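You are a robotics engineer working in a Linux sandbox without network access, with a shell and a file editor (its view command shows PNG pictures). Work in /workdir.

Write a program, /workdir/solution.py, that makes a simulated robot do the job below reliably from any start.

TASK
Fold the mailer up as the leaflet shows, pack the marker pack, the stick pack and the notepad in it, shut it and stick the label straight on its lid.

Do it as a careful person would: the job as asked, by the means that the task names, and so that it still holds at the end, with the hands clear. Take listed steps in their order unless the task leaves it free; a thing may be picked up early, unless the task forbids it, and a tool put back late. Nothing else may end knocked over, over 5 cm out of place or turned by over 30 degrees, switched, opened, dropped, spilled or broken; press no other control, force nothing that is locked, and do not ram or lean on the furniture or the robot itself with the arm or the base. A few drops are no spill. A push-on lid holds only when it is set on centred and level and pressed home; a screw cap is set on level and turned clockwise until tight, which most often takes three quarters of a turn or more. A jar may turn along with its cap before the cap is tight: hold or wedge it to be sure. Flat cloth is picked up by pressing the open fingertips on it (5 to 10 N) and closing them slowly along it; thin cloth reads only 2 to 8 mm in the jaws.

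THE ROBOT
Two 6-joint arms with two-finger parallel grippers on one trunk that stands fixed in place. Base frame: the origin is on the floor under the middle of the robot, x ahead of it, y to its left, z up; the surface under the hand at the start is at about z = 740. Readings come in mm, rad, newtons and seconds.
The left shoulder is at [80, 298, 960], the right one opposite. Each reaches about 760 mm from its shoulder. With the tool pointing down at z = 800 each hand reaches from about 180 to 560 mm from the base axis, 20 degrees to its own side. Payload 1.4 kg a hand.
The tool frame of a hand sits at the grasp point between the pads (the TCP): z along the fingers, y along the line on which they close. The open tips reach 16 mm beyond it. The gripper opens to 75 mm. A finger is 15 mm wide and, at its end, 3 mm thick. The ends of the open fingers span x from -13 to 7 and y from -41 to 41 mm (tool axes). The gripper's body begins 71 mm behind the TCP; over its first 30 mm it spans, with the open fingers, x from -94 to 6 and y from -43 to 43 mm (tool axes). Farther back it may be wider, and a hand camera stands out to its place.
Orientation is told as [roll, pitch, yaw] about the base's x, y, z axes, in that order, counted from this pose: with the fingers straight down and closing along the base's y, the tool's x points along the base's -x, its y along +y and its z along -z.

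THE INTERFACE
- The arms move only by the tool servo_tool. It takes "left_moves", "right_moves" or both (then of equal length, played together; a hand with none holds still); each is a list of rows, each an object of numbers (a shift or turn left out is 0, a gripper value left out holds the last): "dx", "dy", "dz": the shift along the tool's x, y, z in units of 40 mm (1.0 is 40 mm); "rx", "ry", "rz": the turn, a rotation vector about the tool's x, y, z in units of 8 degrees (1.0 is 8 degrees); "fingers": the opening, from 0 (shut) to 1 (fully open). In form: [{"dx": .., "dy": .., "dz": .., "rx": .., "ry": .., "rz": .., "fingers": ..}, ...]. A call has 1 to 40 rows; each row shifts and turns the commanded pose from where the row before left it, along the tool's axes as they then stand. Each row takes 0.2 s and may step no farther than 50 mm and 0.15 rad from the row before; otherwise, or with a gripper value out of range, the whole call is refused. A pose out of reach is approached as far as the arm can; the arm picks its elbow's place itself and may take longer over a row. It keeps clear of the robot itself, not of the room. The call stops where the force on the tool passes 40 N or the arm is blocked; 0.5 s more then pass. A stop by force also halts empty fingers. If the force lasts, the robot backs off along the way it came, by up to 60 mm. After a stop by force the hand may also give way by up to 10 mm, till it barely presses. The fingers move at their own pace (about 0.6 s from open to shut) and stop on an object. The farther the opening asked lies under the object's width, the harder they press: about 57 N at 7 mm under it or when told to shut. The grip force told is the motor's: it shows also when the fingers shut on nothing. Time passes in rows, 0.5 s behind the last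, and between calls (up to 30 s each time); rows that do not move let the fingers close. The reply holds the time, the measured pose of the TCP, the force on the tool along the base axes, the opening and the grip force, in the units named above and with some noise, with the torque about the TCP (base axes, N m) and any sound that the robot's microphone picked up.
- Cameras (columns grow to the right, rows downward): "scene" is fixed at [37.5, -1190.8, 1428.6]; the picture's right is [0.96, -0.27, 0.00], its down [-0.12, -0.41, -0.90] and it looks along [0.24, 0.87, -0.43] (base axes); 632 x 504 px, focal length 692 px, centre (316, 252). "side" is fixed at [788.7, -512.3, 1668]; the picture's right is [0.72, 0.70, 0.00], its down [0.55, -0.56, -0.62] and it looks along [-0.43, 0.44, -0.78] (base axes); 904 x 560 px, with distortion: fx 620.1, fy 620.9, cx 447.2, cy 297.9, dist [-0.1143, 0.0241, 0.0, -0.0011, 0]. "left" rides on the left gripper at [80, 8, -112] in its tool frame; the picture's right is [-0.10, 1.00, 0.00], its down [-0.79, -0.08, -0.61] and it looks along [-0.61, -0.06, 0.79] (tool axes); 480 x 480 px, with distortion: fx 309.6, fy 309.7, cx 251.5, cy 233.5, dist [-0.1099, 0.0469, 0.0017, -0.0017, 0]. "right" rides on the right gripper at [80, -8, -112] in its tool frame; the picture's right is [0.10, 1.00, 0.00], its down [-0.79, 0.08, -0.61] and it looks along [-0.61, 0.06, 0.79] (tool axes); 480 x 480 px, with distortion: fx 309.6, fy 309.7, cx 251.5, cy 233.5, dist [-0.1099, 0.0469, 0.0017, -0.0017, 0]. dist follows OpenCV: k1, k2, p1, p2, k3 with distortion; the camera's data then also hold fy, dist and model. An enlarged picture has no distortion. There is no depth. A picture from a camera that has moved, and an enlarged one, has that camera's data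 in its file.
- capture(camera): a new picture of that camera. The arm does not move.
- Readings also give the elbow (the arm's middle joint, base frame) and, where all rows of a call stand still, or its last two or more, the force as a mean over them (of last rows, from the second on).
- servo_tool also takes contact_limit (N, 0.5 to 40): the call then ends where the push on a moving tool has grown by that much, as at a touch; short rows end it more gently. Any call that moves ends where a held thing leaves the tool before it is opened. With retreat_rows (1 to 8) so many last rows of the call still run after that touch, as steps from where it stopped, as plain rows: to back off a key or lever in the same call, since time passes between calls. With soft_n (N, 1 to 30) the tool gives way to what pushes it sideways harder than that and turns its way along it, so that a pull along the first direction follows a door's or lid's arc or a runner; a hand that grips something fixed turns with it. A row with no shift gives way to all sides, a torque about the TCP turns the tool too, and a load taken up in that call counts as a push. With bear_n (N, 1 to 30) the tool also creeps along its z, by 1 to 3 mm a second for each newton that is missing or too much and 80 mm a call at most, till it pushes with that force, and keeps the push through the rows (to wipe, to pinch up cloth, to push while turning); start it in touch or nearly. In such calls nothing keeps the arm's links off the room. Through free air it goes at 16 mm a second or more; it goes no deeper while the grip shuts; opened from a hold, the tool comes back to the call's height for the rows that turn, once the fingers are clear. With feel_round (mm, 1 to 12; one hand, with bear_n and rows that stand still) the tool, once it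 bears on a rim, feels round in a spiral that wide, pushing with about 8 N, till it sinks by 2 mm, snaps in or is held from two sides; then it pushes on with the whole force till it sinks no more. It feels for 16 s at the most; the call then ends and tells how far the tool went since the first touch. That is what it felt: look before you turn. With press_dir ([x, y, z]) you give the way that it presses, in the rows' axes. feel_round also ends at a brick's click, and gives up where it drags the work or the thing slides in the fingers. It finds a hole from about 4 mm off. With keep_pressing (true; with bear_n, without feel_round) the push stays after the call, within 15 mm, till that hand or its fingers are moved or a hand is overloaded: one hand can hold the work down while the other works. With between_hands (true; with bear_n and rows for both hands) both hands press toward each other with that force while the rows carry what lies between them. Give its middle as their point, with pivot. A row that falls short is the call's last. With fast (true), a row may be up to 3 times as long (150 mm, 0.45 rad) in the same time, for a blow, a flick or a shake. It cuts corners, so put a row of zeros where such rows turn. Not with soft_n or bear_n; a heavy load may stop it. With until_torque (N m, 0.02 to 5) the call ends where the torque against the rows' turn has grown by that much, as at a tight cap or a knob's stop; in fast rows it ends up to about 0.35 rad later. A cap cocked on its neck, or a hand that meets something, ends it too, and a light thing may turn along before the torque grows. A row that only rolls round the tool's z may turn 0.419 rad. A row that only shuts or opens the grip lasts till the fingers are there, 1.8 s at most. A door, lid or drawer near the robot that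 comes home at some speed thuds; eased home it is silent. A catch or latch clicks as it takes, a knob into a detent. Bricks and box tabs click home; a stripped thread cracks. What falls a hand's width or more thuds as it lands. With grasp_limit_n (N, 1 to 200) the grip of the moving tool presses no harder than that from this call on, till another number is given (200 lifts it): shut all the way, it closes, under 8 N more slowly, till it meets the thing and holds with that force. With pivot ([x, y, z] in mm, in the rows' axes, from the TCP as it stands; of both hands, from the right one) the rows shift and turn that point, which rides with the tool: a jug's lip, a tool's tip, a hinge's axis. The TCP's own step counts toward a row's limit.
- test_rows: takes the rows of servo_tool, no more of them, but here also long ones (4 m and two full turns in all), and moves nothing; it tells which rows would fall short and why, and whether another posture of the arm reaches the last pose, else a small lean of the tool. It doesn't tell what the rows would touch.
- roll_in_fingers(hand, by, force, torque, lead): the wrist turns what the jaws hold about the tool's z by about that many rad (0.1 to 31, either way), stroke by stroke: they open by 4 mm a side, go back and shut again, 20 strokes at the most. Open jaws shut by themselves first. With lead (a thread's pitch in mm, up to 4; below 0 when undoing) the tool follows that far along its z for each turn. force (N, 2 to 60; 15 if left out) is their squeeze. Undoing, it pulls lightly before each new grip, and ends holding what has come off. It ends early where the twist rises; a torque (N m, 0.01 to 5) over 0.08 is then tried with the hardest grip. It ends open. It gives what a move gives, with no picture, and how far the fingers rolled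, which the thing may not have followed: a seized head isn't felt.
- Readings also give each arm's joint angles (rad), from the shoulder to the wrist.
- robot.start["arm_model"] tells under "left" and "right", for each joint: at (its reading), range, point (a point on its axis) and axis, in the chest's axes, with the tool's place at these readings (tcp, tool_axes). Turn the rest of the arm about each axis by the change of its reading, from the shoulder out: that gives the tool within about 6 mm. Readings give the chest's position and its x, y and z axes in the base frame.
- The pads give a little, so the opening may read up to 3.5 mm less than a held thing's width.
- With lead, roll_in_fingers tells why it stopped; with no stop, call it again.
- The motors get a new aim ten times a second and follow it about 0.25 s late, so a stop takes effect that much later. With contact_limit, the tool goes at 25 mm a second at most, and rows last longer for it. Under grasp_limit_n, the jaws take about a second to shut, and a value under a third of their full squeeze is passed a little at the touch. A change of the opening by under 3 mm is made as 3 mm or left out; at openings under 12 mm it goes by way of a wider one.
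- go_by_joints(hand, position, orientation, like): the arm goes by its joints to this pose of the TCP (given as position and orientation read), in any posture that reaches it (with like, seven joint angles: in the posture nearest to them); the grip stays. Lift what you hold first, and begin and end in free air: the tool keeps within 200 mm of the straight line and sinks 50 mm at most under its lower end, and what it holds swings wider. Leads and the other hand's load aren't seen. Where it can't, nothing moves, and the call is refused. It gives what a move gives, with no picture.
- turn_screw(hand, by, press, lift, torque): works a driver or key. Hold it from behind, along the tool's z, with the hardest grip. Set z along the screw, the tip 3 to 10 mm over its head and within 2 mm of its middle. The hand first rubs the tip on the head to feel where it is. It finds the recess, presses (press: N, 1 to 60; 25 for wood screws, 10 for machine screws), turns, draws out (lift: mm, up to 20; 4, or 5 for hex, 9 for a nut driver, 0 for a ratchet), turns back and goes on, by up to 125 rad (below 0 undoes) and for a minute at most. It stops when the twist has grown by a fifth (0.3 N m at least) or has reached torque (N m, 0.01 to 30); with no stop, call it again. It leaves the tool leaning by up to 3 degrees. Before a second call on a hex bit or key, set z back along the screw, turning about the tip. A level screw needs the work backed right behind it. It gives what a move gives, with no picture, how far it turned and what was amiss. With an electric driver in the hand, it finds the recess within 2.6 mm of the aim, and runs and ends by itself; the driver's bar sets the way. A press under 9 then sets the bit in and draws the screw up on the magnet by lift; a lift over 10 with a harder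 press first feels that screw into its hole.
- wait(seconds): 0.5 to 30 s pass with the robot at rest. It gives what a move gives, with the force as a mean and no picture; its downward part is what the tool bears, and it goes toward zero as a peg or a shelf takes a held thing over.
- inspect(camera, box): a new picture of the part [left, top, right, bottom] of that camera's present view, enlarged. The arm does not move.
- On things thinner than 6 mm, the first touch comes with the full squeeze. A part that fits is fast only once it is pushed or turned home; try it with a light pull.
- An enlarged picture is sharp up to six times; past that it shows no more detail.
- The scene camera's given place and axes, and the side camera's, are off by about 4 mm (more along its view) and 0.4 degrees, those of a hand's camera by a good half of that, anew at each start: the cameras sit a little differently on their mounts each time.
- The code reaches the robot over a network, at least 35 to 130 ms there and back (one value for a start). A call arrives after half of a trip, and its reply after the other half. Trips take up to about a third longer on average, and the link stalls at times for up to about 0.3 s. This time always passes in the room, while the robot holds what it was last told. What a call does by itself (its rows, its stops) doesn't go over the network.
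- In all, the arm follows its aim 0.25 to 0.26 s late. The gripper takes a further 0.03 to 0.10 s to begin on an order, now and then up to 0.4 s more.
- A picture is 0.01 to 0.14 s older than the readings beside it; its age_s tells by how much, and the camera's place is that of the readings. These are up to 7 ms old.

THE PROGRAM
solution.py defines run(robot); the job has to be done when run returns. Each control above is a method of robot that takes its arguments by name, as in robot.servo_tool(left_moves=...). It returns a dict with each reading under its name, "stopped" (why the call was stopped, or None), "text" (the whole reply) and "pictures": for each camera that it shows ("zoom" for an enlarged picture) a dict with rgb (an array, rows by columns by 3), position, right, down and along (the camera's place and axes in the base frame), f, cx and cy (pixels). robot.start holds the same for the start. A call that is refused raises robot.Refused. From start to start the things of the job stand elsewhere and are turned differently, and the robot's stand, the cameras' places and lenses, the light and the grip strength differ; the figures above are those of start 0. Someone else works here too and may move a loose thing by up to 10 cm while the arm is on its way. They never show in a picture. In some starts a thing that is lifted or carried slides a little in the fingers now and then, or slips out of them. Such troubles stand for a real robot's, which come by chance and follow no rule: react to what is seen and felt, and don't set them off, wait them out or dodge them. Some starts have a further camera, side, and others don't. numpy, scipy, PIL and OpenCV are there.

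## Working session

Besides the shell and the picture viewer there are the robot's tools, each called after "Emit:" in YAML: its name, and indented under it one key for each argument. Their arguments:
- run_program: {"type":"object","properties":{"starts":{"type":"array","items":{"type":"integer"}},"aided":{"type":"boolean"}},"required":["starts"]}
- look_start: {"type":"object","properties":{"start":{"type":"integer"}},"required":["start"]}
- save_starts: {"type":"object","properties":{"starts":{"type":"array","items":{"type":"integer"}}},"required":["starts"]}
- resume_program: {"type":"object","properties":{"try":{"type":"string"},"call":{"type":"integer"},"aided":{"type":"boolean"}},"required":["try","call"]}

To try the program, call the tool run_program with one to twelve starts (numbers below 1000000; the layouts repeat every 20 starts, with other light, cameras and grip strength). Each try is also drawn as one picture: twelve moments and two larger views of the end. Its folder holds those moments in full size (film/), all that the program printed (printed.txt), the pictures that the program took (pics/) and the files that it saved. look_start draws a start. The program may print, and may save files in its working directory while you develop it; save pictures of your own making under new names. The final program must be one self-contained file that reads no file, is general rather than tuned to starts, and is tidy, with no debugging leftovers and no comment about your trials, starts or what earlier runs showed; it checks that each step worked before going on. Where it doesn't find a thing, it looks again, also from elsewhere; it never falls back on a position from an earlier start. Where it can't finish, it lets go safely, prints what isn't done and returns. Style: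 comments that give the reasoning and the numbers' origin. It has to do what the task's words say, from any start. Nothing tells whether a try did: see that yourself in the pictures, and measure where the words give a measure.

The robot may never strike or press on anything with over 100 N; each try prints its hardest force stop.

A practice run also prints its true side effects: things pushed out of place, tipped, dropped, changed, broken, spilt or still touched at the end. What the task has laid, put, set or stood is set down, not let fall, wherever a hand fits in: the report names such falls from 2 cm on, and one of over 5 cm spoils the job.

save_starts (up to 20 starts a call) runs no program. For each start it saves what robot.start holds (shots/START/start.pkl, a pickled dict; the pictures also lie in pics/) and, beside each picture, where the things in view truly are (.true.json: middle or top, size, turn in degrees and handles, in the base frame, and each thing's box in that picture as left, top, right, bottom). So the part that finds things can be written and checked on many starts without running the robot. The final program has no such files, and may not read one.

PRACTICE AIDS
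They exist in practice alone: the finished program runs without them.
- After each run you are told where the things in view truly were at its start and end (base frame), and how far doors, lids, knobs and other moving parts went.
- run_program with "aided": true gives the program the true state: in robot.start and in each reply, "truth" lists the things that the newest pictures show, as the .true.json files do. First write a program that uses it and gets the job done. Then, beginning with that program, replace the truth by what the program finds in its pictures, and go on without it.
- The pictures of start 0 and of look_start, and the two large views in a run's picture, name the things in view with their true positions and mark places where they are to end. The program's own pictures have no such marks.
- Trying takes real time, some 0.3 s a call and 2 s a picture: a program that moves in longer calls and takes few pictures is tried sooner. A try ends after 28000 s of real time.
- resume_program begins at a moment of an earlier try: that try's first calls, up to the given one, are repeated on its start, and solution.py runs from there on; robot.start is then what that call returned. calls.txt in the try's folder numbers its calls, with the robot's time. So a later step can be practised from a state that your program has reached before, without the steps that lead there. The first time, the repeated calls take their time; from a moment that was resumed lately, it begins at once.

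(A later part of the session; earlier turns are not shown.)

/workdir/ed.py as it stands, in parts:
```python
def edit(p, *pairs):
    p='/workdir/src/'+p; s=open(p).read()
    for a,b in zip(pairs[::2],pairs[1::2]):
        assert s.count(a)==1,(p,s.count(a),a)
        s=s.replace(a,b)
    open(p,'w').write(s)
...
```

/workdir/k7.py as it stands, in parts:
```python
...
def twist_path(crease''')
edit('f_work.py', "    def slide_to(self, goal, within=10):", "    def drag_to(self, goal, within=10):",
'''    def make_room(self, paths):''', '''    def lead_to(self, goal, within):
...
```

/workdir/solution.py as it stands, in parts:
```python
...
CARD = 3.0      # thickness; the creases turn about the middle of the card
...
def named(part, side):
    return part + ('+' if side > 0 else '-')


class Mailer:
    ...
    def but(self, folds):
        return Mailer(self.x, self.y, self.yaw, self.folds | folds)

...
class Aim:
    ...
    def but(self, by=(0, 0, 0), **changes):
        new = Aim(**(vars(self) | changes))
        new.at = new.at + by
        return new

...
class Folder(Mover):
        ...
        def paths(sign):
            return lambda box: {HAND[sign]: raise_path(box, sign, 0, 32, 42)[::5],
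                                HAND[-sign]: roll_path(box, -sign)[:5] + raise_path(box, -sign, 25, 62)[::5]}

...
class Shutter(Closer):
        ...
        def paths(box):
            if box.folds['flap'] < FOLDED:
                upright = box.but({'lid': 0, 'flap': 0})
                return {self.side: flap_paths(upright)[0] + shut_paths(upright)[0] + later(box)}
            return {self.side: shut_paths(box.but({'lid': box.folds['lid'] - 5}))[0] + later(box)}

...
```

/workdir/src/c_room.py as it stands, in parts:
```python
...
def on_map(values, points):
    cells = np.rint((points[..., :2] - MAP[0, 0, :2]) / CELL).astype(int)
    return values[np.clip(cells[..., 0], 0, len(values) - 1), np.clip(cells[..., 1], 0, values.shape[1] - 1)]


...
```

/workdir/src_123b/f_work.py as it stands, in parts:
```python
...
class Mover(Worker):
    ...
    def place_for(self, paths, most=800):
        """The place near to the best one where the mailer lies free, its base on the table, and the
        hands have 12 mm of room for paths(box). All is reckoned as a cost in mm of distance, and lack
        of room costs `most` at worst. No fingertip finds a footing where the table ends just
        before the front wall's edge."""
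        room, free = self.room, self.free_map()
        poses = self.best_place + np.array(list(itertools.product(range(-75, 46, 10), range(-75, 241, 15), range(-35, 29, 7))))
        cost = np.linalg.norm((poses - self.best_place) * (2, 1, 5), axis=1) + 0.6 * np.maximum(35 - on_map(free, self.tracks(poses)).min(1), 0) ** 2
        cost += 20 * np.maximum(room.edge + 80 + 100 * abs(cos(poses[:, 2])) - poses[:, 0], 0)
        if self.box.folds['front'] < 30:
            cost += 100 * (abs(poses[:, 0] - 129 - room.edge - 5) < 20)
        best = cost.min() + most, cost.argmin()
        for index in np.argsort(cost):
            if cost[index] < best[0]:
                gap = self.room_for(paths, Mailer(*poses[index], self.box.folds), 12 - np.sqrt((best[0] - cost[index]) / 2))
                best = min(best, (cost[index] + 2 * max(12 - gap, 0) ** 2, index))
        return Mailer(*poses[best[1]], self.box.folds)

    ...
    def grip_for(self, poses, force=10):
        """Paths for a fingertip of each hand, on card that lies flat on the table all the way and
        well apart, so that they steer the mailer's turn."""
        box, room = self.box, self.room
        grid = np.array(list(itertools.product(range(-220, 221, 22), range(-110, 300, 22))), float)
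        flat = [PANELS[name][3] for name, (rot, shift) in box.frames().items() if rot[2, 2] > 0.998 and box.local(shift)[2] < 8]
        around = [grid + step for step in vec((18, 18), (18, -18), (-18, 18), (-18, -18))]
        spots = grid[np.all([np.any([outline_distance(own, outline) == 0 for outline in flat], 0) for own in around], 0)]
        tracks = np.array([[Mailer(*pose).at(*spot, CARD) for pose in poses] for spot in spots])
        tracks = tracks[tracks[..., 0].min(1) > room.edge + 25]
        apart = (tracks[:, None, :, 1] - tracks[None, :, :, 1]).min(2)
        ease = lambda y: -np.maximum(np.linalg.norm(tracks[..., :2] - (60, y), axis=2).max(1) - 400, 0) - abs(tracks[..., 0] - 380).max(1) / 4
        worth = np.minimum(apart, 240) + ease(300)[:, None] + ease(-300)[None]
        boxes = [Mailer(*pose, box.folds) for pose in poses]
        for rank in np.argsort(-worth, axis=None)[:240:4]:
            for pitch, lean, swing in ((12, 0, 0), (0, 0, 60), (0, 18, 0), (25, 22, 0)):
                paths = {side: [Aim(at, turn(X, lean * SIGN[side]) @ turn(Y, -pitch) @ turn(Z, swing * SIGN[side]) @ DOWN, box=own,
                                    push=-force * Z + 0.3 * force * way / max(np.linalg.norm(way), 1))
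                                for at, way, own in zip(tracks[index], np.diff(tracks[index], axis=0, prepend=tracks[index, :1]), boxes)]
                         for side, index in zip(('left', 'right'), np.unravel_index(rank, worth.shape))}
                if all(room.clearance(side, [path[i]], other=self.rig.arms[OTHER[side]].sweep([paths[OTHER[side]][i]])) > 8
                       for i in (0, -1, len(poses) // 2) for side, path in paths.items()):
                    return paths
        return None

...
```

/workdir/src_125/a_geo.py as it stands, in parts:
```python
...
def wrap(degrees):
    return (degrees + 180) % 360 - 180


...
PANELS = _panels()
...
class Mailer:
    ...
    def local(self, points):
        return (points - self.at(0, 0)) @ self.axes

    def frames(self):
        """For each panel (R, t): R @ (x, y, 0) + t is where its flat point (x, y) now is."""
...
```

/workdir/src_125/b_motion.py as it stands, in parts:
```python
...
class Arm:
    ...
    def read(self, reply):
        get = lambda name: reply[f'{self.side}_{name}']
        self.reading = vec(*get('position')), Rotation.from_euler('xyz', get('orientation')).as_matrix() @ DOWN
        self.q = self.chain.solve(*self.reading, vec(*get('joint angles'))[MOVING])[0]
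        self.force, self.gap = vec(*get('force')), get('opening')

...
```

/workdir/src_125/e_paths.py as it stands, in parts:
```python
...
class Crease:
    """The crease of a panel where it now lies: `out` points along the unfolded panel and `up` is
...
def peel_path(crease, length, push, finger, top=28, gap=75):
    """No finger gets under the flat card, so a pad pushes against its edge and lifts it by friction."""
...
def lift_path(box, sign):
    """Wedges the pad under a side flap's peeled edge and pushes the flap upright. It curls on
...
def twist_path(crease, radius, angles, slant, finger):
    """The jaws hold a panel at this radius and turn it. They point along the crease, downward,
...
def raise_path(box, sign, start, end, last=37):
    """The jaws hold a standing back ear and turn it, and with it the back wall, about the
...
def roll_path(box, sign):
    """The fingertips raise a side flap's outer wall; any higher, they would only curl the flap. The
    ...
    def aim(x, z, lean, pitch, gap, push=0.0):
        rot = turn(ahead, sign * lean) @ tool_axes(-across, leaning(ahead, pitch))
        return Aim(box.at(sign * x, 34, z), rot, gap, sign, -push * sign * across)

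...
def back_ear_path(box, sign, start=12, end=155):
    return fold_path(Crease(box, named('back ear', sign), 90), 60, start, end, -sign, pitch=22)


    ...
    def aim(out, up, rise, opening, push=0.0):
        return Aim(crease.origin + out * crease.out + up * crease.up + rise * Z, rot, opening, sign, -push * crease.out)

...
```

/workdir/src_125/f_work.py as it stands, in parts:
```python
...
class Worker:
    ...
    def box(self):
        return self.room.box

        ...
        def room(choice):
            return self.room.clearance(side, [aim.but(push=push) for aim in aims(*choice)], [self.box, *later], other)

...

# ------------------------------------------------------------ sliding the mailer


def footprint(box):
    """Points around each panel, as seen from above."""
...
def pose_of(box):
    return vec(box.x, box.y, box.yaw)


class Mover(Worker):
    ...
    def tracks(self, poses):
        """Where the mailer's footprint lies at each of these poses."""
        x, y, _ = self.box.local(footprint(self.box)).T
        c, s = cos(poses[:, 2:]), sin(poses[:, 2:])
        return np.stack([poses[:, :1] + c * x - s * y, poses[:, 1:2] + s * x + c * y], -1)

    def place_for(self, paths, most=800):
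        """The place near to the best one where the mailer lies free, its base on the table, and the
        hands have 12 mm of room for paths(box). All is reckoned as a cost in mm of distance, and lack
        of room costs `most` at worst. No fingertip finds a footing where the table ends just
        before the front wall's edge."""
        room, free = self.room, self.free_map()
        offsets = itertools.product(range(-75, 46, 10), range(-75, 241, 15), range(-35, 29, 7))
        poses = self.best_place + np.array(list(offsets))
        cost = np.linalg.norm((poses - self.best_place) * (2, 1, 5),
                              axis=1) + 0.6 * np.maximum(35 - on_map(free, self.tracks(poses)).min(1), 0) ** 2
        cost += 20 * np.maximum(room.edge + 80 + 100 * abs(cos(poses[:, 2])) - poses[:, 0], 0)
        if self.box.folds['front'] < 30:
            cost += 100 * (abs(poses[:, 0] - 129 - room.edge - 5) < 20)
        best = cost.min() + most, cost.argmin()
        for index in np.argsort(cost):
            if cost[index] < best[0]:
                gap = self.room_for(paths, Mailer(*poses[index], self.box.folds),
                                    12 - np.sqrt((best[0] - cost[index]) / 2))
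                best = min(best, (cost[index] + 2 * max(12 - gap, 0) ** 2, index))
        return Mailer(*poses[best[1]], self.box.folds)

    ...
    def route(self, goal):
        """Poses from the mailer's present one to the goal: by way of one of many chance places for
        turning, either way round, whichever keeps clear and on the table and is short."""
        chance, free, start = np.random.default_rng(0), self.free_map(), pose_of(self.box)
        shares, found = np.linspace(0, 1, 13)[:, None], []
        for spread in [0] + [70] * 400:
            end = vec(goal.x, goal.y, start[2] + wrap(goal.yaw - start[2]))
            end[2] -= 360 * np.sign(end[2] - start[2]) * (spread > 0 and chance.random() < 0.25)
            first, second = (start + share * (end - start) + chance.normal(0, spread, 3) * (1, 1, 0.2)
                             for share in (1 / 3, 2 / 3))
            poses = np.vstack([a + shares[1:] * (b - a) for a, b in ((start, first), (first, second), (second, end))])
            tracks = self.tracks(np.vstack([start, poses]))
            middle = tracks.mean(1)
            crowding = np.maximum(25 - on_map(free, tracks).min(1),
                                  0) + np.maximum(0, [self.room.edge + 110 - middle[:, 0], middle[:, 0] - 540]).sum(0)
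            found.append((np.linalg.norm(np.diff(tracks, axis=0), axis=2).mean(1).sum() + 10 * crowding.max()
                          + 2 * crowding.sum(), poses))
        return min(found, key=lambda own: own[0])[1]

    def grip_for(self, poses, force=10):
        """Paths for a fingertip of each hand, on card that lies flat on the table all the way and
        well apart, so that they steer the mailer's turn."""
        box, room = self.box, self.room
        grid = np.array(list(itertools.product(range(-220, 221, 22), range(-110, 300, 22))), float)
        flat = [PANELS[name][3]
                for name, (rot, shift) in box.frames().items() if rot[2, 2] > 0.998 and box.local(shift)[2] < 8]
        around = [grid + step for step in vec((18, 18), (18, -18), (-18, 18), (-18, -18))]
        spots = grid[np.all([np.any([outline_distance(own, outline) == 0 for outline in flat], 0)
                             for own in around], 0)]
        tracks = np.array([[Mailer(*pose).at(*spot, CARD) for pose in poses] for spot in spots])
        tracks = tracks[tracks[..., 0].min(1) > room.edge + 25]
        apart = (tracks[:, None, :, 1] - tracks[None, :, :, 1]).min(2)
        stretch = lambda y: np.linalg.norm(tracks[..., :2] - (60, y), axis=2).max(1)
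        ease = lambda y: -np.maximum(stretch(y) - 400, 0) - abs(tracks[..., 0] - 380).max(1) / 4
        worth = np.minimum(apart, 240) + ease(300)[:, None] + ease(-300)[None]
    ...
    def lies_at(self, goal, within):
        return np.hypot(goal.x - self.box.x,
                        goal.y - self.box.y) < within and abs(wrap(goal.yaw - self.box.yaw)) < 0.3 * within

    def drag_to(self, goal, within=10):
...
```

```bash
cd /workdir && cat > e1.py <<'EOF'
exec(open('ed.py').read())
edit('f_work.py', '''        cost = np.linalg.norm((poses - self.best_place) * (2, 1, 5),
                              axis=1) + 0.6 * np.maximum(35 - on_map(free, self.tracks(poses)).min(1), 0) ** 2
''', '''        cost = np.linalg.norm((poses - self.best_place) * (2, 1, 5), axis=1)
        cost += 0.6 * np.maximum(35 - on_map(free, self.tracks(poses)).min(1), 0) ** 2
''',
'''            middle = tracks.mean(1)
            crowding = np.maximum(25 - on_map(free, tracks).min(1),
                                  0) + np.maximum(0, [self.room.edge + 110 - middle[:, 0], middle[:, 0] - 540]).sum(0)
''', '''            x = tracks[..., 0].mean(1)
            crowding = np.maximum(0, [25 - on_map(free, tracks).min(1), self.room.edge + 110 - x, x - 540]).sum(0)
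''',
'''        flat = [PANELS[name][3]
                for name, (rot, shift) in box.frames().items() if rot[2, 2] > 0.998 and box.local(shift)[2] < 8]
''', '''        flat = [PANELS[name][3] for name, (rot, shift) in box.frames().items()
                if rot[2, 2] > 0.998 and box.local(shift)[2] < 8]
''',
'''        return np.hypot(goal.x - self.box.x,
                        goal.y - self.box.y) < within and abs(wrap(goal.yaw - self.box.yaw)) < 0.3 * within
''', '''        x, y, yaw = pose_of(goal) - pose_of(self.box)
        return np.hypot(x, y) < within and abs(wrap(yaw)) < 0.3 * within
''',
'''# ------------------------------------------------------------ sliding the mailer


def footprint''', '''# ------------------------------------------------------------ sliding the mailer

def footprint''')
EOF
python3 e1.py; cat src/e_paths.py | head -230
```

```text
# ------------------------------------------------- the ways of the fingertips

HAND = {-1: 'left', 1: 'right'}       # the hand on each side of the mailer's x
SIGN = {'left': -1, 'right': 1}
SETTING = 8                           # seconds that a crease takes to set while it is held


class Crease:
    """The crease of a panel where it now lies: `out` points along the unfolded panel and `up` is
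    the side that it folds to. `along` picks a place on the crease, as on the flat blank."""

    def __init__(self, box, name, along):
        parent, point, axis, _ = PANELS[name]
        rot, shift = box.frames()[parent]
        self.origin = rot @ (vec(*point, 0) * (1 - abs(axis)) + along * abs(axis)) + shift
        self.axis, self.up = rot @ axis, rot[:, 2]
        self.out = np.cross(self.up, self.axis)

    def radial(self, angle):
        return cos(angle) * self.out + sin(angle) * self.up

    def at(self, angle, radius):
        return self.origin + radius * self.radial(angle)

    def force(self, angle, inward, onward=0.0):
        return onward * self.radial(angle + 90) - inward * self.radial(angle)

    def pad(self, lean, finger, pitch=0.0):
        """Tool axes that turn the pad of one finger toward the crease, the tip ahead. A pitch
        along the crease, away from the robot, lengthens the reach."""
        pointing = cos(pitch) * leaning(-self.out, lean) + sin(pitch) * np.sign(self.axis[0]) * self.axis
        return tool_axes(finger * self.out, pointing)


def peel_path(crease, length, push, finger, top=28, gap=75):
    """No finger gets under the flat card, so a pad pushes against its edge and lifts it by friction."""
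    rot = crease.pad(6 if gap > 60 else 10, finger)
    at = lambda angle, radius, *force: Aim(crease.at(angle, radius) - CARD / 2 * Z, rot, gap, finger,
                                           crease.force(angle, *force))
    return [at(0, length + 10, 0), at(0, length, min(push, 8), -6), at(0, length, push, -5),
            *[at(angle, length, push, min(push / 4, 0.3 * angle))
              for angle in (3, 6, 9, *np.linspace(12, top, int(top / 14)))]]


def fold_path(crease, length, start, end, finger, gap=75, pitch=0):
    """Wedges the pad under the raised edge, which rides 12 mm above the tip, and goes on with
    the tip on the panel's face."""
    aims = []
    for angle in [start, *range(int(start) + 12, end, 14), end]:
        rot = crease.pad(np.interp(angle, (60, 120), (24, 10)), finger, np.interp(angle, (30, 90), (0, pitch)))
        at = crease.at(angle, length) + 12 * rot[:, 2] if angle < 66 else crease.at(angle, length - 14)
        at[2] = max(at[2], TABLE + 3)
        aims.append(Aim(at + CARD / 2 * crease.radial(angle - 90), rot,
                        np.interp(angle, (90, 140), (gap, min(gap, 55))), finger,
                        crease.force(angle, np.interp(angle, (30, 65), (3, 0)), 2)))
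    return [aims[0].but(15 * crease.out, push=0 * Z)] + aims


def lift_path(box, sign):
    """Wedges the pad under a side flap's peeled edge and pushes the flap upright. It curls on
    the way, so the tip draws in."""
    crease = Crease(box, named('outer', sign), 0)
    stages = ((0.5, 152, 26, 0), (0.5, 128, 26, 2), (10, 122, 26, 1.5), (25, 116, 26, 1), (45, 108, 22, 1),
              (65, 98, 15, 1), (82, 90, 8, 1))
    return [Aim(crease.at(angle, radius), crease.pad(lean, -sign), 75, -sign, crease.force(angle, push, push))
            for angle, radius, lean, push in stages]


def wall_grips(box, side):
    """A hand reaches in over its own side and pinches the front wall."""
    across, ahead, _ = box.axes.T
    return [Aim(Crease(box, 'front', SIGN[side] * x).at(box.folds['front'], 45),
                tool_axes(finger * ahead, leaning(-SIGN[side] * across, pitch)),
                26, box=box.without('front')) for x, pitch in ((62, 35), (46, 48), (40, 15)) for finger in (1, -1)]


def twist_path(crease, radius, angles, slant, finger):
    """The jaws hold a panel at this radius and turn it. They point along the crease, downward,
    slanted toward the crease by so many degrees."""
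    along = crease.axis * -np.sign(crease.axis[2] or 1)
    aims = []
    for angle in angles:
        rot = tool_axes(finger * crease.radial(angle + 90), cos(slant) * along - sin(slant) * crease.radial(angle))
        aims.append(Aim(crease.at(angle, radius) + 16 * rot[:, 2], rot, -10))
    return aims


def raise_path(box, sign, start, end, last=37):
    """The jaws hold a standing back ear and turn it, and with it the back wall, about the
    wall's crease. The tool ends at the tilt `last`; past 40 degrees its camera would meet the
    front wall."""
    aims, (across, ahead, _) = [], box.axes.T
    for angle in np.linspace(start, end, int((end - start) / 8) + 2):
        tcp = Crease(box.but({'back': angle}), named('back ear', sign), 104).at(92, 42)
        rot = tool_axes(-across, leaning(ahead, last + angle - end))
        aims.append(Aim(tcp + 16 * rot[:, 2] + 12 * ahead * (angle > start), rot, -10, push=-3 * Z * (angle > start)))
    return aims


def roll_path(box, sign):
    """The fingertips raise a side flap's outer wall; any higher, they would only curl the flap. The
    outer finger keeps that wall up while the inner one turns the inner wall down over the ears. The
    tool ends tilted so far that the edge of its body, 87 mm behind the tips, can press on the roll."""
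    across, ahead, _ = box.axes.T

    def aim(x, z, lean, pitch, gap, push=0.0):
        rot = turn(ahead, sign * lean) @ tool_axes(-across, leaning(ahead, pitch))
        return Aim(box.at(sign * x, 34, z), rot, gap, sign, -push * sign * across)

    return [aim(235, 30, 45, 40, 8), aim(190, 30, 45, 40, 8, 1), aim(167, 47, 45, 42, 10, 1),
            aim(141, 68, 45, 46, 16, 1.5),
            aim(113, 82, 45, 50, 32, 2), aim(94, 91, 45, 50, 45, 2), aim(76, 95, 45, 50, 54, 2),
            aim(62, 84, 40, 50, 60, 2),
            aim(57, 66, 22, 50, 54, 1), aim(61, 50, 5, 50, 46), aim(70, 38, 0, 50, 36), aim(84, 31, 0, 50, 22),
            aim(94, 29, 0, 50, 13)]


def back_ear_path(box, sign, start=12, end=155):
    return fold_path(Crease(box, named('back ear', sign), 90), 60, start, end, -sign, pitch=22)


def tray_paths(box):
    """For each hand, the aims that take the most reach or room while the tray is folded."""
    paths = {}
    for sign, side in HAND.items():
        ear = Crease(box.but({'front': 88}), named('front ear', sign), -108)
        peels = peel_path(Crease(box, named('back ear', sign), 90), 60, 6,
                          -sign), peel_path(Crease(box, named('top', sign), 0), 70, 9, -sign)
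        paths[side] = [*roll_path(box, sign)[:5], lift_path(box, sign)[0], *back_ear_path(box, sign)[::3], peels[0][2],
                       peels[1][0],
                       *twist_path(ear, 40, (20, 150), 0, sign), *raise_path(box, sign, 0, 32, 42)[::5]]
    return paths


def wing_twist(box, sign, end=105, pitch=50):
    crease, start = Crease(box, named('wing', sign), 207), box.folds[named('wing', sign)]
    return twist_path(crease, 38, np.linspace(start, end, 9), pitch, sign)


def wing_squeeze(box, sign, gap=15, pitch=55):
    """From the side, the near finger ploughs a half-folded wing on past square. By then the far
    finger lies behind the lid, so that shutting the jaws folds the wing on."""
    crease = Crease(box, named('wing', sign), 198)
    rot = tool_axes(sign * crease.up, leaning(-crease.out, pitch))

    def aim(out, up, rise, opening, push=0.0):
        return Aim(crease.origin + out * crease.out + up * crease.up + rise * Z, rot, opening, sign, -push * crease.out)

    return [aim(62, 28, 0, 50), aim(36, 30, 0, 50), aim(22, 40, 0, 56, 2), aim(6, 44, 6, 58, 2),
            aim(-12, 42, 14, 58, 2),
            aim(-26, 36, 14, 48, 2), aim(-28, gap - CARD / 2, 14, gap, 2)]


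def flap_paths(box):
    """The right jaws take the tuck flap and turn it level, which is as far as the wrist goes; then
    they fold it on by pushing the lid back, and draw the lid upright again. Folded to 120
    degrees the flap keeps the spring that holds the lid shut."""
    plans = []
    for slant, x in ((28, 25), (15, 35), (40, 40)):
        def aim(lid, angle, tilt=None, gap=-10):
            then = box.but({'lid': lid, 'flap': angle})
            crease = Crease(then, 'flap', x)
            tilt = angle if tilt is None else tilt
            rot = tool_axes(crease.radial(tilt + 90), -sin(slant) * box.axes[:, 0] - cos(slant) * crease.radial(tilt))
            return Aim(crease.at(angle, 30), rot, gap, box=then.without('flap'))
        first = aim(box.folds['lid'], box.folds['flap'], max(box.folds['flap'], 22))
        plans.append([first.but(-45 * first.rot[:, 2], gap=46), first, aim(0, max(40, box.folds['flap'])), aim(-5, 66),
                      aim(-12, 92),
                      *[aim(lean, 84 - lean) for lean in (-24, -36, -20, -4, 14, 2)]])
    return plans


def shut_paths(box, more=0, nearer=0, gap=44):
    """The right jaws straddle the ridge between lid and flap: the far fingertip pushes the lid down
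    while the near one keeps the flap turned in past the 103 degrees at which it clears the
    front wall, by so many `more`. The gap keeps the near tip 10 mm short of the flap's edge, which would jam
    on the pad. Once the flap is in, the near finger swings out and the far one goes on alone. Each
    plan has three aims to straddle the ridge, eight to lower the lid and three to press it home."""
    (across, ahead, _), plans = box.axes.T, []
    for slant, x in ((42, 20), (30, 20)):
        def axes(lean):
            return turn(across, lean) @ tool_axes(-ahead, leaning(-across, slant))

        def aim(lid, lean):
            crease = Crease(box.but({'lid': lid}), 'flap', x)
            flap = np.interp(lid, (17, 38, 66), (111, 113 + more, 118 + more))
            near = crease.at(flap, (gap * cos(lid - lean) - CARD) / sin(flap)) + CARD / 2 * crease.radial(flap - 90)
            return Aim(near, axes(lean), gap, 1, -2.5 * sin(lid) * Z).seen_from(-1)

        ridge, ahead_by = Crease(box, 'flap', x), max(box.folds['lid'] - 2, 0)
        path = [Aim(ridge.at(box.folds['flap'] - 20, 44), axes(16 + ahead_by), gap, 1).seen_from(-1)]
        path += [Aim(ridge.at(0, rise) + (nearer - behind) * ridge.up, axes(lean + ahead_by), gap, -1, -push * Z)
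                 for rise, behind, lean, push in ((15, 0, 12, 1), (-3, 2, 8, 2))]
        for lid, lean in ((17, 3), (24, 4), (31, 7), (38, 11), (45, 15), (52, 20), (59, 25), (66, 30)):
            late = max(0, min(ahead_by + 17, 52) - lid)     # a lid that hangs forward is taken where it is
            path.append(aim(lid + late, lean + late))
        path += [Aim(box.at(x, y, z), axes(lean), opening, -1, -5 * Z - 1.5 * ahead)
                 for y, z, lean, opening in ((-10, 94, 20, 57), (-9, 85, 8, 75), (-10, 68, 5, 75))]
        plans.append(path)
    return plans


def flap_edge(box, x=0):
    return Crease(box, 'flap', x).at(box.folds['flap'], 59)


def reopen_paths(box):
    """The near pad of the right jaws pushes the flap's edge up and back. That force has far more leverage
    on the lid's hinge than on the flap's, so it raises the lid. A crease keeps some 0.6 of the way that
    it is held bent, so the lid has to go well past upright."""
    (across, ahead, _), plans = box.axes.T, []
    postures = (42, 42, 20), (30, 42, 20), (30, 56, 20), (42, 56, 40)
    for share, (slant, lean, x) in itertools.product((1, 0.5, 0), postures):
        rot, path = turn(across, lean) @ tool_axes(-ahead, leaning(-across, slant)), []
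        for lid in np.linspace(box.folds['lid'], -share * (0.4 * box.folds['lid'] + 9), 7):
            then = box.but({'lid': lid})
            path.append(Aim(flap_edge(then, x) + 22 * rot[:, 2], rot, 75, 1, -1.5 * rot[:, 1],
                            box=then.without('flap', 'lid')))
        before = path[0].but(12 * rot[:, 1], push=0 * Z)
        plans.append([before.but(-50 * rot[:, 2]), before, *path])
    return plans
```

```bash
cd /workdir && ls src && ./mk.sh src/[a-c]_*.py src/d_eye.py src/d_find.py src/[e-k]_*.py && wc -l solution.py && python3 undef.py solution.py | grep undefined; python3 wrap.py solution.py | head; grep -nE "truth|pickle|open\(|imwrite|debug|TODO|XXX" solution.py | head -20
```

```text
a_geo.py
b_motion.py
c_room.py
d_eye.py
d_find.py
dev.py
e_paths.py
f_work.py
g_pack.py
h_tray.py
i_lid.py
j_label.py
k_main.py
built
2880 solution.py
2545:    def reopen(self):
2574:                self.reopen()
```

```bash
cd /workdir && cat src/e_paths.py
```

```text
# ------------------------------------------------- the ways of the fingertips

HAND = {-1: 'left', 1: 'right'}       # the hand on each side of the mailer's x
SIGN = {'left': -1, 'right': 1}
SETTING = 8                           # seconds that a crease takes to set while it is held


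class Crease:
    """The crease of a panel where it now lies: `out` points along the unfolded panel and `up` is
    the side that it folds to. `along` picks a place on the crease, as on the flat blank."""

    def __init__(self, box, name, along):
        parent, point, axis, _ = PANELS[name]
        rot, shift = box.frames()[parent]
        self.origin = rot @ (vec(*point, 0) * (1 - abs(axis)) + along * abs(axis)) + shift
        self.axis, self.up = rot @ axis, rot[:, 2]
        self.out = np.cross(self.up, self.axis)

    def radial(self, angle):
        return cos(angle) * self.out + sin(angle) * self.up

    def at(self, angle, radius):
        return self.origin + radius * self.radial(angle)

    def force(self, angle, inward, onward=0.0):
        return onward * self.radial(angle + 90) - inward * self.radial(angle)

    def pad(self, lean, finger, pitch=0.0):
        """Tool axes that turn the pad of one finger toward the crease, the tip ahead. A pitch
        along the crease, away from the robot, lengthens the reach."""
        pointing = cos(pitch) * leaning(-self.out, lean) + sin(pitch) * np.sign(self.axis[0]) * self.axis
        return tool_axes(finger * self.out, pointing)


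def peel_path(crease, length, push, finger, top=28, gap=75):
    """No finger gets under the flat card, so a pad pushes against its edge and lifts it by friction."""
    rot = crease.pad(6 if gap > 60 else 10, finger)
    at = lambda angle, radius, *force: Aim(crease.at(angle, radius) - CARD / 2 * Z, rot, gap, finger,
                                           crease.force(angle, *force))
    return [at(0, length + 10, 0), at(0, length, min(push, 8), -6), at(0, length, push, -5),
            *[at(angle, length, push, min(push / 4, 0.3 * angle))
              for angle in (3, 6, 9, *np.linspace(12, top, int(top / 14)))]]


def fold_path(crease, length, start, end, finger, gap=75, pitch=0):
    """Wedges the pad under the raised edge, which rides 12 mm above the tip, and goes on with
    the tip on the panel's face."""
    aims = []
    for angle in [start, *range(int(start) + 12, end, 14), end]:
        rot = crease.pad(np.interp(angle, (60, 120), (24, 10)), finger, np.interp(angle, (30, 90), (0, pitch)))
        at = crease.at(angle, length) + 12 * rot[:, 2] if angle < 66 else crease.at(angle, length - 14)
        at[2] = max(at[2], TABLE + 3)
        aims.append(Aim(at + CARD / 2 * crease.radial(angle - 90), rot,
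                        np.interp(angle, (90, 140), (gap, min(gap, 55))), finger,
                        crease.force(angle, np.interp(angle, (30, 65), (3, 0)), 2)))
    return [aims[0].but(15 * crease.out, push=0 * Z)] + aims


def lift_path(box, sign):
    """Wedges the pad under a side flap's peeled edge and pushes the flap upright. It curls on
    the way, so the tip draws in."""
    crease = Crease(box, named('outer', sign), 0)
    stages = ((0.5, 152, 26, 0), (0.5, 128, 26, 2), (10, 122, 26, 1.5), (25, 116, 26, 1), (45, 108, 22, 1),
              (65, 98, 15, 1), (82, 90, 8, 1))
    return [Aim(crease.at(angle, radius), crease.pad(lean, -sign), 75, -sign, crease.force(angle, push, push))
            for angle, radius, lean, push in stages]


def wall_grips(box, side):
    """A hand reaches in over its own side and pinches the front wall."""
    across, ahead, _ = box.axes.T
    return [Aim(Crease(box, 'front', SIGN[side] * x).at(box.folds['front'], 45),
                tool_axes(finger * ahead, leaning(-SIGN[side] * across, pitch)),
                26, box=box.without('front')) for x, pitch in ((62, 35), (46, 48), (40, 15)) for finger in (1, -1)]


def twist_path(crease, radius, angles, slant, finger):
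    """The jaws hold a panel at this radius and turn it. They point along the crease, downward,
    slanted toward the crease by so many degrees."""
    along = crease.axis * -np.sign(crease.axis[2] or 1)
    aims = []
    for angle in angles:
        rot = tool_axes(finger * crease.radial(angle + 90), cos(slant) * along - sin(slant) * crease.radial(angle))
        aims.append(Aim(crease.at(angle, radius) + 16 * rot[:, 2], rot, -10))
    return aims


def raise_path(box, sign, start, end, last=37):
    """The jaws hold a standing back ear and turn it, and with it the back wall, about the
    wall's crease. The tool ends at the tilt `last`; past 40 degrees its camera would meet the
    front wall."""
    aims, (across, ahead, _) = [], box.axes.T
    for angle in np.linspace(start, end, int((end - start) / 8) + 2):
        tcp = Crease(box.but({'back': angle}), named('back ear', sign), 104).at(92, 42)
        rot = tool_axes(-across, leaning(ahead, last + angle - end))
        aims.append(Aim(tcp + 16 * rot[:, 2] + 12 * ahead * (angle > start), rot, -10, push=-3 * Z * (angle > start)))
    return aims


def roll_path(box, sign):
    """The fingertips raise a side flap's outer wall; any higher, they would only curl the flap. The
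    outer finger keeps that wall up while the inner one turns the inner wall down over the ears. The
    tool ends tilted so far that the edge of its body, 87 mm behind the tips, can press on the roll."""
    across, ahead, _ = box.axes.T

    def aim(x, z, lean, pitch, gap, push=0.0):
        rot = turn(ahead, sign * lean) @ tool_axes(-across, leaning(ahead, pitch))
        return Aim(box.at(sign * x, 34, z), rot, gap, sign, -push * sign * across)

    return [aim(235, 30, 45, 40, 8), aim(190, 30, 45, 40, 8, 1), aim(167, 47, 45, 42, 10, 1),
            aim(141, 68, 45, 46, 16, 1.5),
            aim(113, 82, 45, 50, 32, 2), aim(94, 91, 45, 50, 45, 2), aim(76, 95, 45, 50, 54, 2),
            aim(62, 84, 40, 50, 60, 2),
            aim(57, 66, 22, 50, 54, 1), aim(61, 50, 5, 50, 46), aim(70, 38, 0, 50, 36), aim(84, 31, 0, 50, 22),
            aim(94, 29, 0, 50, 13)]


def back_ear_path(box, sign, start=12, end=155):
    return fold_path(Crease(box, named('back ear', sign), 90), 60, start, end, -sign, pitch=22)


def tray_paths(box):
    """For each hand, the aims that take the most reach or room while the tray is folded."""
    paths = {}
    for sign, side in HAND.items():
        ear = Crease(box.but({'front': 88}), named('front ear', sign), -108)
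        peels = peel_path(Crease(box, named('back ear', sign), 90), 60, 6,
                          -sign), peel_path(Crease(box, named('top', sign), 0), 70, 9, -sign)
        paths[side] = [*roll_path(box, sign)[:5], lift_path(box, sign)[0], *back_ear_path(box, sign)[::3], peels[0][2],
                       peels[1][0],
                       *twist_path(ear, 40, (20, 150), 0, sign), *raise_path(box, sign, 0, 32, 42)[::5]]
    return paths


def wing_twist(box, sign, end=105, pitch=50):
    crease, start = Crease(box, named('wing', sign), 207), box.folds[named('wing', sign)]
    return twist_path(crease, 38, np.linspace(start, end, 9), pitch, sign)


def wing_squeeze(box, sign, gap=15, pitch=55):
    """From the side, the near finger ploughs a half-folded wing on past square. By then the far
    finger lies behind the lid, so that shutting the jaws folds the wing on."""
    crease = Crease(box, named('wing', sign), 198)
    rot = tool_axes(sign * crease.up, leaning(-crease.out, pitch))

    def aim(out, up, rise, opening, push=0.0):
        return Aim(crease.origin + out * crease.out + up * crease.up + rise * Z, rot, opening, sign, -push * crease.out)

    return [aim(62, 28, 0, 50), aim(36, 30, 0, 50), aim(22, 40, 0, 56, 2), aim(6, 44, 6, 58, 2),
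            aim(-12, 42, 14, 58, 2),
            aim(-26, 36, 14, 48, 2), aim(-28, gap - CARD / 2, 14, gap, 2)]


def flap_paths(box):
    """The right jaws take the tuck flap and turn it level, which is as far as the wrist goes; then
    they fold it on by pushing the lid back, and draw the lid upright again. Folded to 120
    degrees the flap keeps the spring that holds the lid shut."""
    plans = []
    for slant, x in ((28, 25), (15, 35), (40, 40)):
        def aim(lid, angle, tilt=None, gap=-10):
            then = box.but({'lid': lid, 'flap': angle})
            crease = Crease(then, 'flap', x)
            tilt = angle if tilt is None else tilt
            rot = tool_axes(crease.radial(tilt + 90), -sin(slant) * box.axes[:, 0] - cos(slant) * crease.radial(tilt))
            return Aim(crease.at(angle, 30), rot, gap, box=then.without('flap'))
        first = aim(box.folds['lid'], box.folds['flap'], max(box.folds['flap'], 22))
        plans.append([first.but(-45 * first.rot[:, 2], gap=46), first, aim(0, max(40, box.folds['flap'])), aim(-5, 66),
                      aim(-12, 92),
                      *[aim(lean, 84 - lean) for lean in (-24, -36, -20, -4, 14, 2)]])
    return plans


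def shut_paths(box, more=0, nearer=0, gap=44):
    """The right jaws straddle the ridge between lid and flap: the far fingertip pushes the lid down
    while the near one keeps the flap turned in past the 103 degrees at which it clears the
    front wall, by so many `more`. The gap keeps the near tip 10 mm short of the flap's edge, which would jam
    on the pad. Once the flap is in, the near finger swings out and the far one goes on alone. Each
    plan has three aims to straddle the ridge, eight to lower the lid and three to press it home."""
    (across, ahead, _), plans = box.axes.T, []
    for slant, x in ((42, 20), (30, 20)):
        def axes(lean):
            return turn(across, lean) @ tool_axes(-ahead, leaning(-across, slant))

        def aim(lid, lean):
            crease = Crease(box.but({'lid': lid}), 'flap', x)
            flap = np.interp(lid, (17, 38, 66), (111, 113 + more, 118 + more))
            near = crease.at(flap, (gap * cos(lid - lean) - CARD) / sin(flap)) + CARD / 2 * crease.radial(flap - 90)
            return Aim(near, axes(lean), gap, 1, -2.5 * sin(lid) * Z).seen_from(-1)

        ridge, ahead_by = Crease(box, 'flap', x), max(box.folds['lid'] - 2, 0)
        path = [Aim(ridge.at(box.folds['flap'] - 20, 44), axes(16 + ahead_by), gap, 1).seen_from(-1)]
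        path += [Aim(ridge.at(0, rise) + (nearer - behind) * ridge.up, axes(lean + ahead_by), gap, -1, -push * Z)
                 for rise, behind, lean, push in ((15, 0, 12, 1), (-3, 2, 8, 2))]
        for lid, lean in ((17, 3), (24, 4), (31, 7), (38, 11), (45, 15), (52, 20), (59, 25), (66, 30)):
            late = max(0, min(ahead_by + 17, 52) - lid)     # a lid that hangs forward is taken where it is
            path.append(aim(lid + late, lean + late))
        path += [Aim(box.at(x, y, z), axes(lean), opening, -1, -5 * Z - 1.5 * ahead)
                 for y, z, lean, opening in ((-10, 94, 20, 57), (-9, 85, 8, 75), (-10, 68, 5, 75))]
        plans.append(path)
    return plans


def flap_edge(box, x=0):
    return Crease(box, 'flap', x).at(box.folds['flap'], 59)


def reopen_paths(box):
    """The near pad of the right jaws pushes the flap's edge up and back. That force has far more leverage
    on the lid's hinge than on the flap's, so it raises the lid. A crease keeps some 0.6 of the way that
    it is held bent, so the lid has to go well past upright."""
    (across, ahead, _), plans = box.axes.T, []
    postures = (42, 42, 20), (30, 42, 20), (30, 56, 20), (42, 56, 40)
    for share, (slant, lean, x) in itertools.product((1, 0.5, 0), postures):
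        rot, path = turn(across, lean) @ tool_axes(-ahead, leaning(-across, slant)), []
        for lid in np.linspace(box.folds['lid'], -share * (0.4 * box.folds['lid'] + 9), 7):
            then = box.but({'lid': lid})
            path.append(Aim(flap_edge(then, x) + 22 * rot[:, 2], rot, 75, 1, -1.5 * rot[:, 1],
                            box=then.without('flap', 'lid')))
        before = path[0].but(12 * rot[:, 1], push=0 * Z)
        plans.append([before.but(-50 * rot[:, 2]), before, *path])
    return plans
```

```bash
cd /workdir && cat > /tmp/e1.py <<'EOF'
exec(open('ed.py').read())
edit('e_paths.py',
"""    return [aim(235, 30, 45, 40, 8), aim(190, 30, 45, 40, 8, 1), aim(167, 47, 45, 42, 10, 1),
            aim(141, 68, 45, 46, 16, 1.5),
            aim(113, 82, 45, 50, 32, 2), aim(94, 91, 45, 50, 45, 2), aim(76, 95, 45, 50, 54, 2),
            aim(62, 84, 40, 50, 60, 2),
            aim(57, 66, 22, 50, 54, 1), aim(61, 50, 5, 50, 46), aim(70, 38, 0, 50, 36), aim(84, 31, 0, 50, 22),
            aim(94, 29, 0, 50, 13)]
""",
"""    return [aim(235, 30, 45, 40, 8), aim(190, 30, 45, 40, 8, 1), aim(167, 47, 45, 42, 10, 1),
            aim(141, 68, 45, 46, 16, 1.5), aim(113, 82, 45, 50, 32, 2), aim(94, 91, 45, 50, 45, 2),
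            aim(76, 95, 45, 50, 54, 2), aim(62, 84, 40, 50, 60, 2), aim(57, 66, 22, 50, 54, 1),
            aim(61, 50, 5, 50, 46), aim(70, 38, 0, 50, 36), aim(84, 31, 0, 50, 22), aim(94, 29, 0, 50, 13)]
""",
"""        peels = peel_path(Crease(box, named('back ear', sign), 90), 60, 6,
                          -sign), peel_path(Crease(box, named('top', sign), 0), 70, 9, -sign)
        paths[side] = [*roll_path(box, sign)[:5], lift_path(box, sign)[0], *back_ear_path(box, sign)[::3], peels[0][2],
                       peels[1][0],
                       *twist_path(ear, 40, (20, 150), 0, sign), *raise_path(box, sign, 0, 32, 42)[::5]]
""",
"""        ear_peel = peel_path(Crease(box, named('back ear', sign), 90), 60, 6, -sign)
        flap_peel = peel_path(Crease(box, named('top', sign), 0), 70, 9, -sign)
        paths[side] = [*roll_path(box, sign)[:5], lift_path(box, sign)[0], *back_ear_path(box, sign)[::3],
                       ear_peel[2], flap_peel[0], *twist_path(ear, 40, (20, 150), 0, sign),
                       *raise_path(box, sign, 0, 32, 42)[::5]]
""",
"""            aim(-12, 42, 14, 58, 2),
            aim(-26, 36, 14, 48, 2), aim(-28, gap - CARD / 2, 14, gap, 2)]
""",
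"""            aim(-12, 42, 14, 58, 2), aim(-26, 36, 14, 48, 2), aim(-28, gap - CARD / 2, 14, gap, 2)]
""",
"""        plans.append([first.but(-45 * first.rot[:, 2], gap=46), first, aim(0, max(40, box.folds['flap'])), aim(-5, 66),
                      aim(-12, 92),
                      *[aim(lean, 84 - lean) for lean in (-24, -36, -20, -4, 14, 2)]])
""",
"""        plans.append([first.but(-45 * first.rot[:, 2], gap=46), first,
                      aim(0, max(40, box.folds['flap'])), aim(-5, 66), aim(-12, 92),
                      *[aim(lean, 84 - lean) for lean in (-24, -36, -20, -4, 14, 2)]])
""")
EOF
cat ed.py; python3 /tmp/e1.py && ./mk.sh src/[a-c]_*.py src/d_eye.py src/d_find.py src/[e-k]_*.py && wc -l solution.py && python3 undef.py solution.py | grep undefined; awk 'length>120' solution.py | wc -l; cp solution.py real_126.py; python3 -c "import ast;ast.parse(open('solution.py').read())"; grep -n "off_centre" -A16 solution.py | head -90
```

```text
def edit(p, *pairs):
    p='/workdir/src/'+p; s=open(p).read()
    for a,b in zip(pairs[::2],pairs[1::2]):
        assert s.count(a)==1,(p,s.count(a),a)
        s=s.replace(a,b)
    open(p,'w').write(s)
def between(p,a,b,new):
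    p='/workdir/src/'+p; s=open(p).read(); i=s.index(a); k=s.index(b,i) if b else len(s); open(p,'w').write(s[:i]+new+s[k:])
built
2877 solution.py
0
1366:    def off_centre(self, side, name, corners, along):
1367-        """How far a pack in the jaws lies along its length from where it is thought to be. Its corners
1368-        and that direction are given in the tool's frame."""
1369-        view = self.take(side)
1370-        tcp, rot = self.rig.arms[side].true.pose(view.q)
1371-        return max(range(-70, 71, 5), key=lambda shift: view.overlap(name, [tcp + (corners + shift * along) @ rot.T]))
1372-
1373-    def in_tray(self, name, lift):
1374-        """The pack as it lies in the tray at this height, or None."""
1375-        box = self.room.box
1376-        aims = [[view_aim(box.at(0, 0, 20), box.yaw + 90, slope, far)] for slope in (74, 68, 65, 62, 56, 50)
1377-                for far in (330, 300)]
1378-        self.room.travel('right', self.room.park('right'))
1379-        view = self.take_from('left', self.room.best('left', aims, [box], enough=15, touching=0)[0][0])
1380-        return find_in_tray(box, view, name, lift)
1381-
1382-    def telling_aim(self, side, box, loose, known):
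--
2068:        centred = lambda: not wary or abs(self.eyes.off_centre(side, name, corners, along)) < leeway
2069-
2070-        def bring(aim):
2071-            """Tells whether the pack stands there; where the hand is stopped 2 cm too high, it rises again."""
2072-            above = shut(aim, 90 if aim.box else 35)
2073-            if not (room.travel(side, above, carrying=True, step=25) and still_held() and (not aim.box or centred())):
2074-                return False
2075-            if rig.go(side, shut(aim, 16), step=15, carrying=True):
2076-                rig.touch(side, shut(aim, 10), 20, 5)
2077-            if arm.here().at[2] > aim.at[2] + 20 and still_held():
2078-                rig.go(side, above, step=15, carrying=True)
2079-                return False
2080-            return True
2081-
2082-        gripped = still_held() and centred()
2083-        arrived = gripped and rig.go(side, shut(taken, 35), step=15, carrying=True) and still_held() and bring(place)
2084-        if gripped and not arrived and still_held():
```

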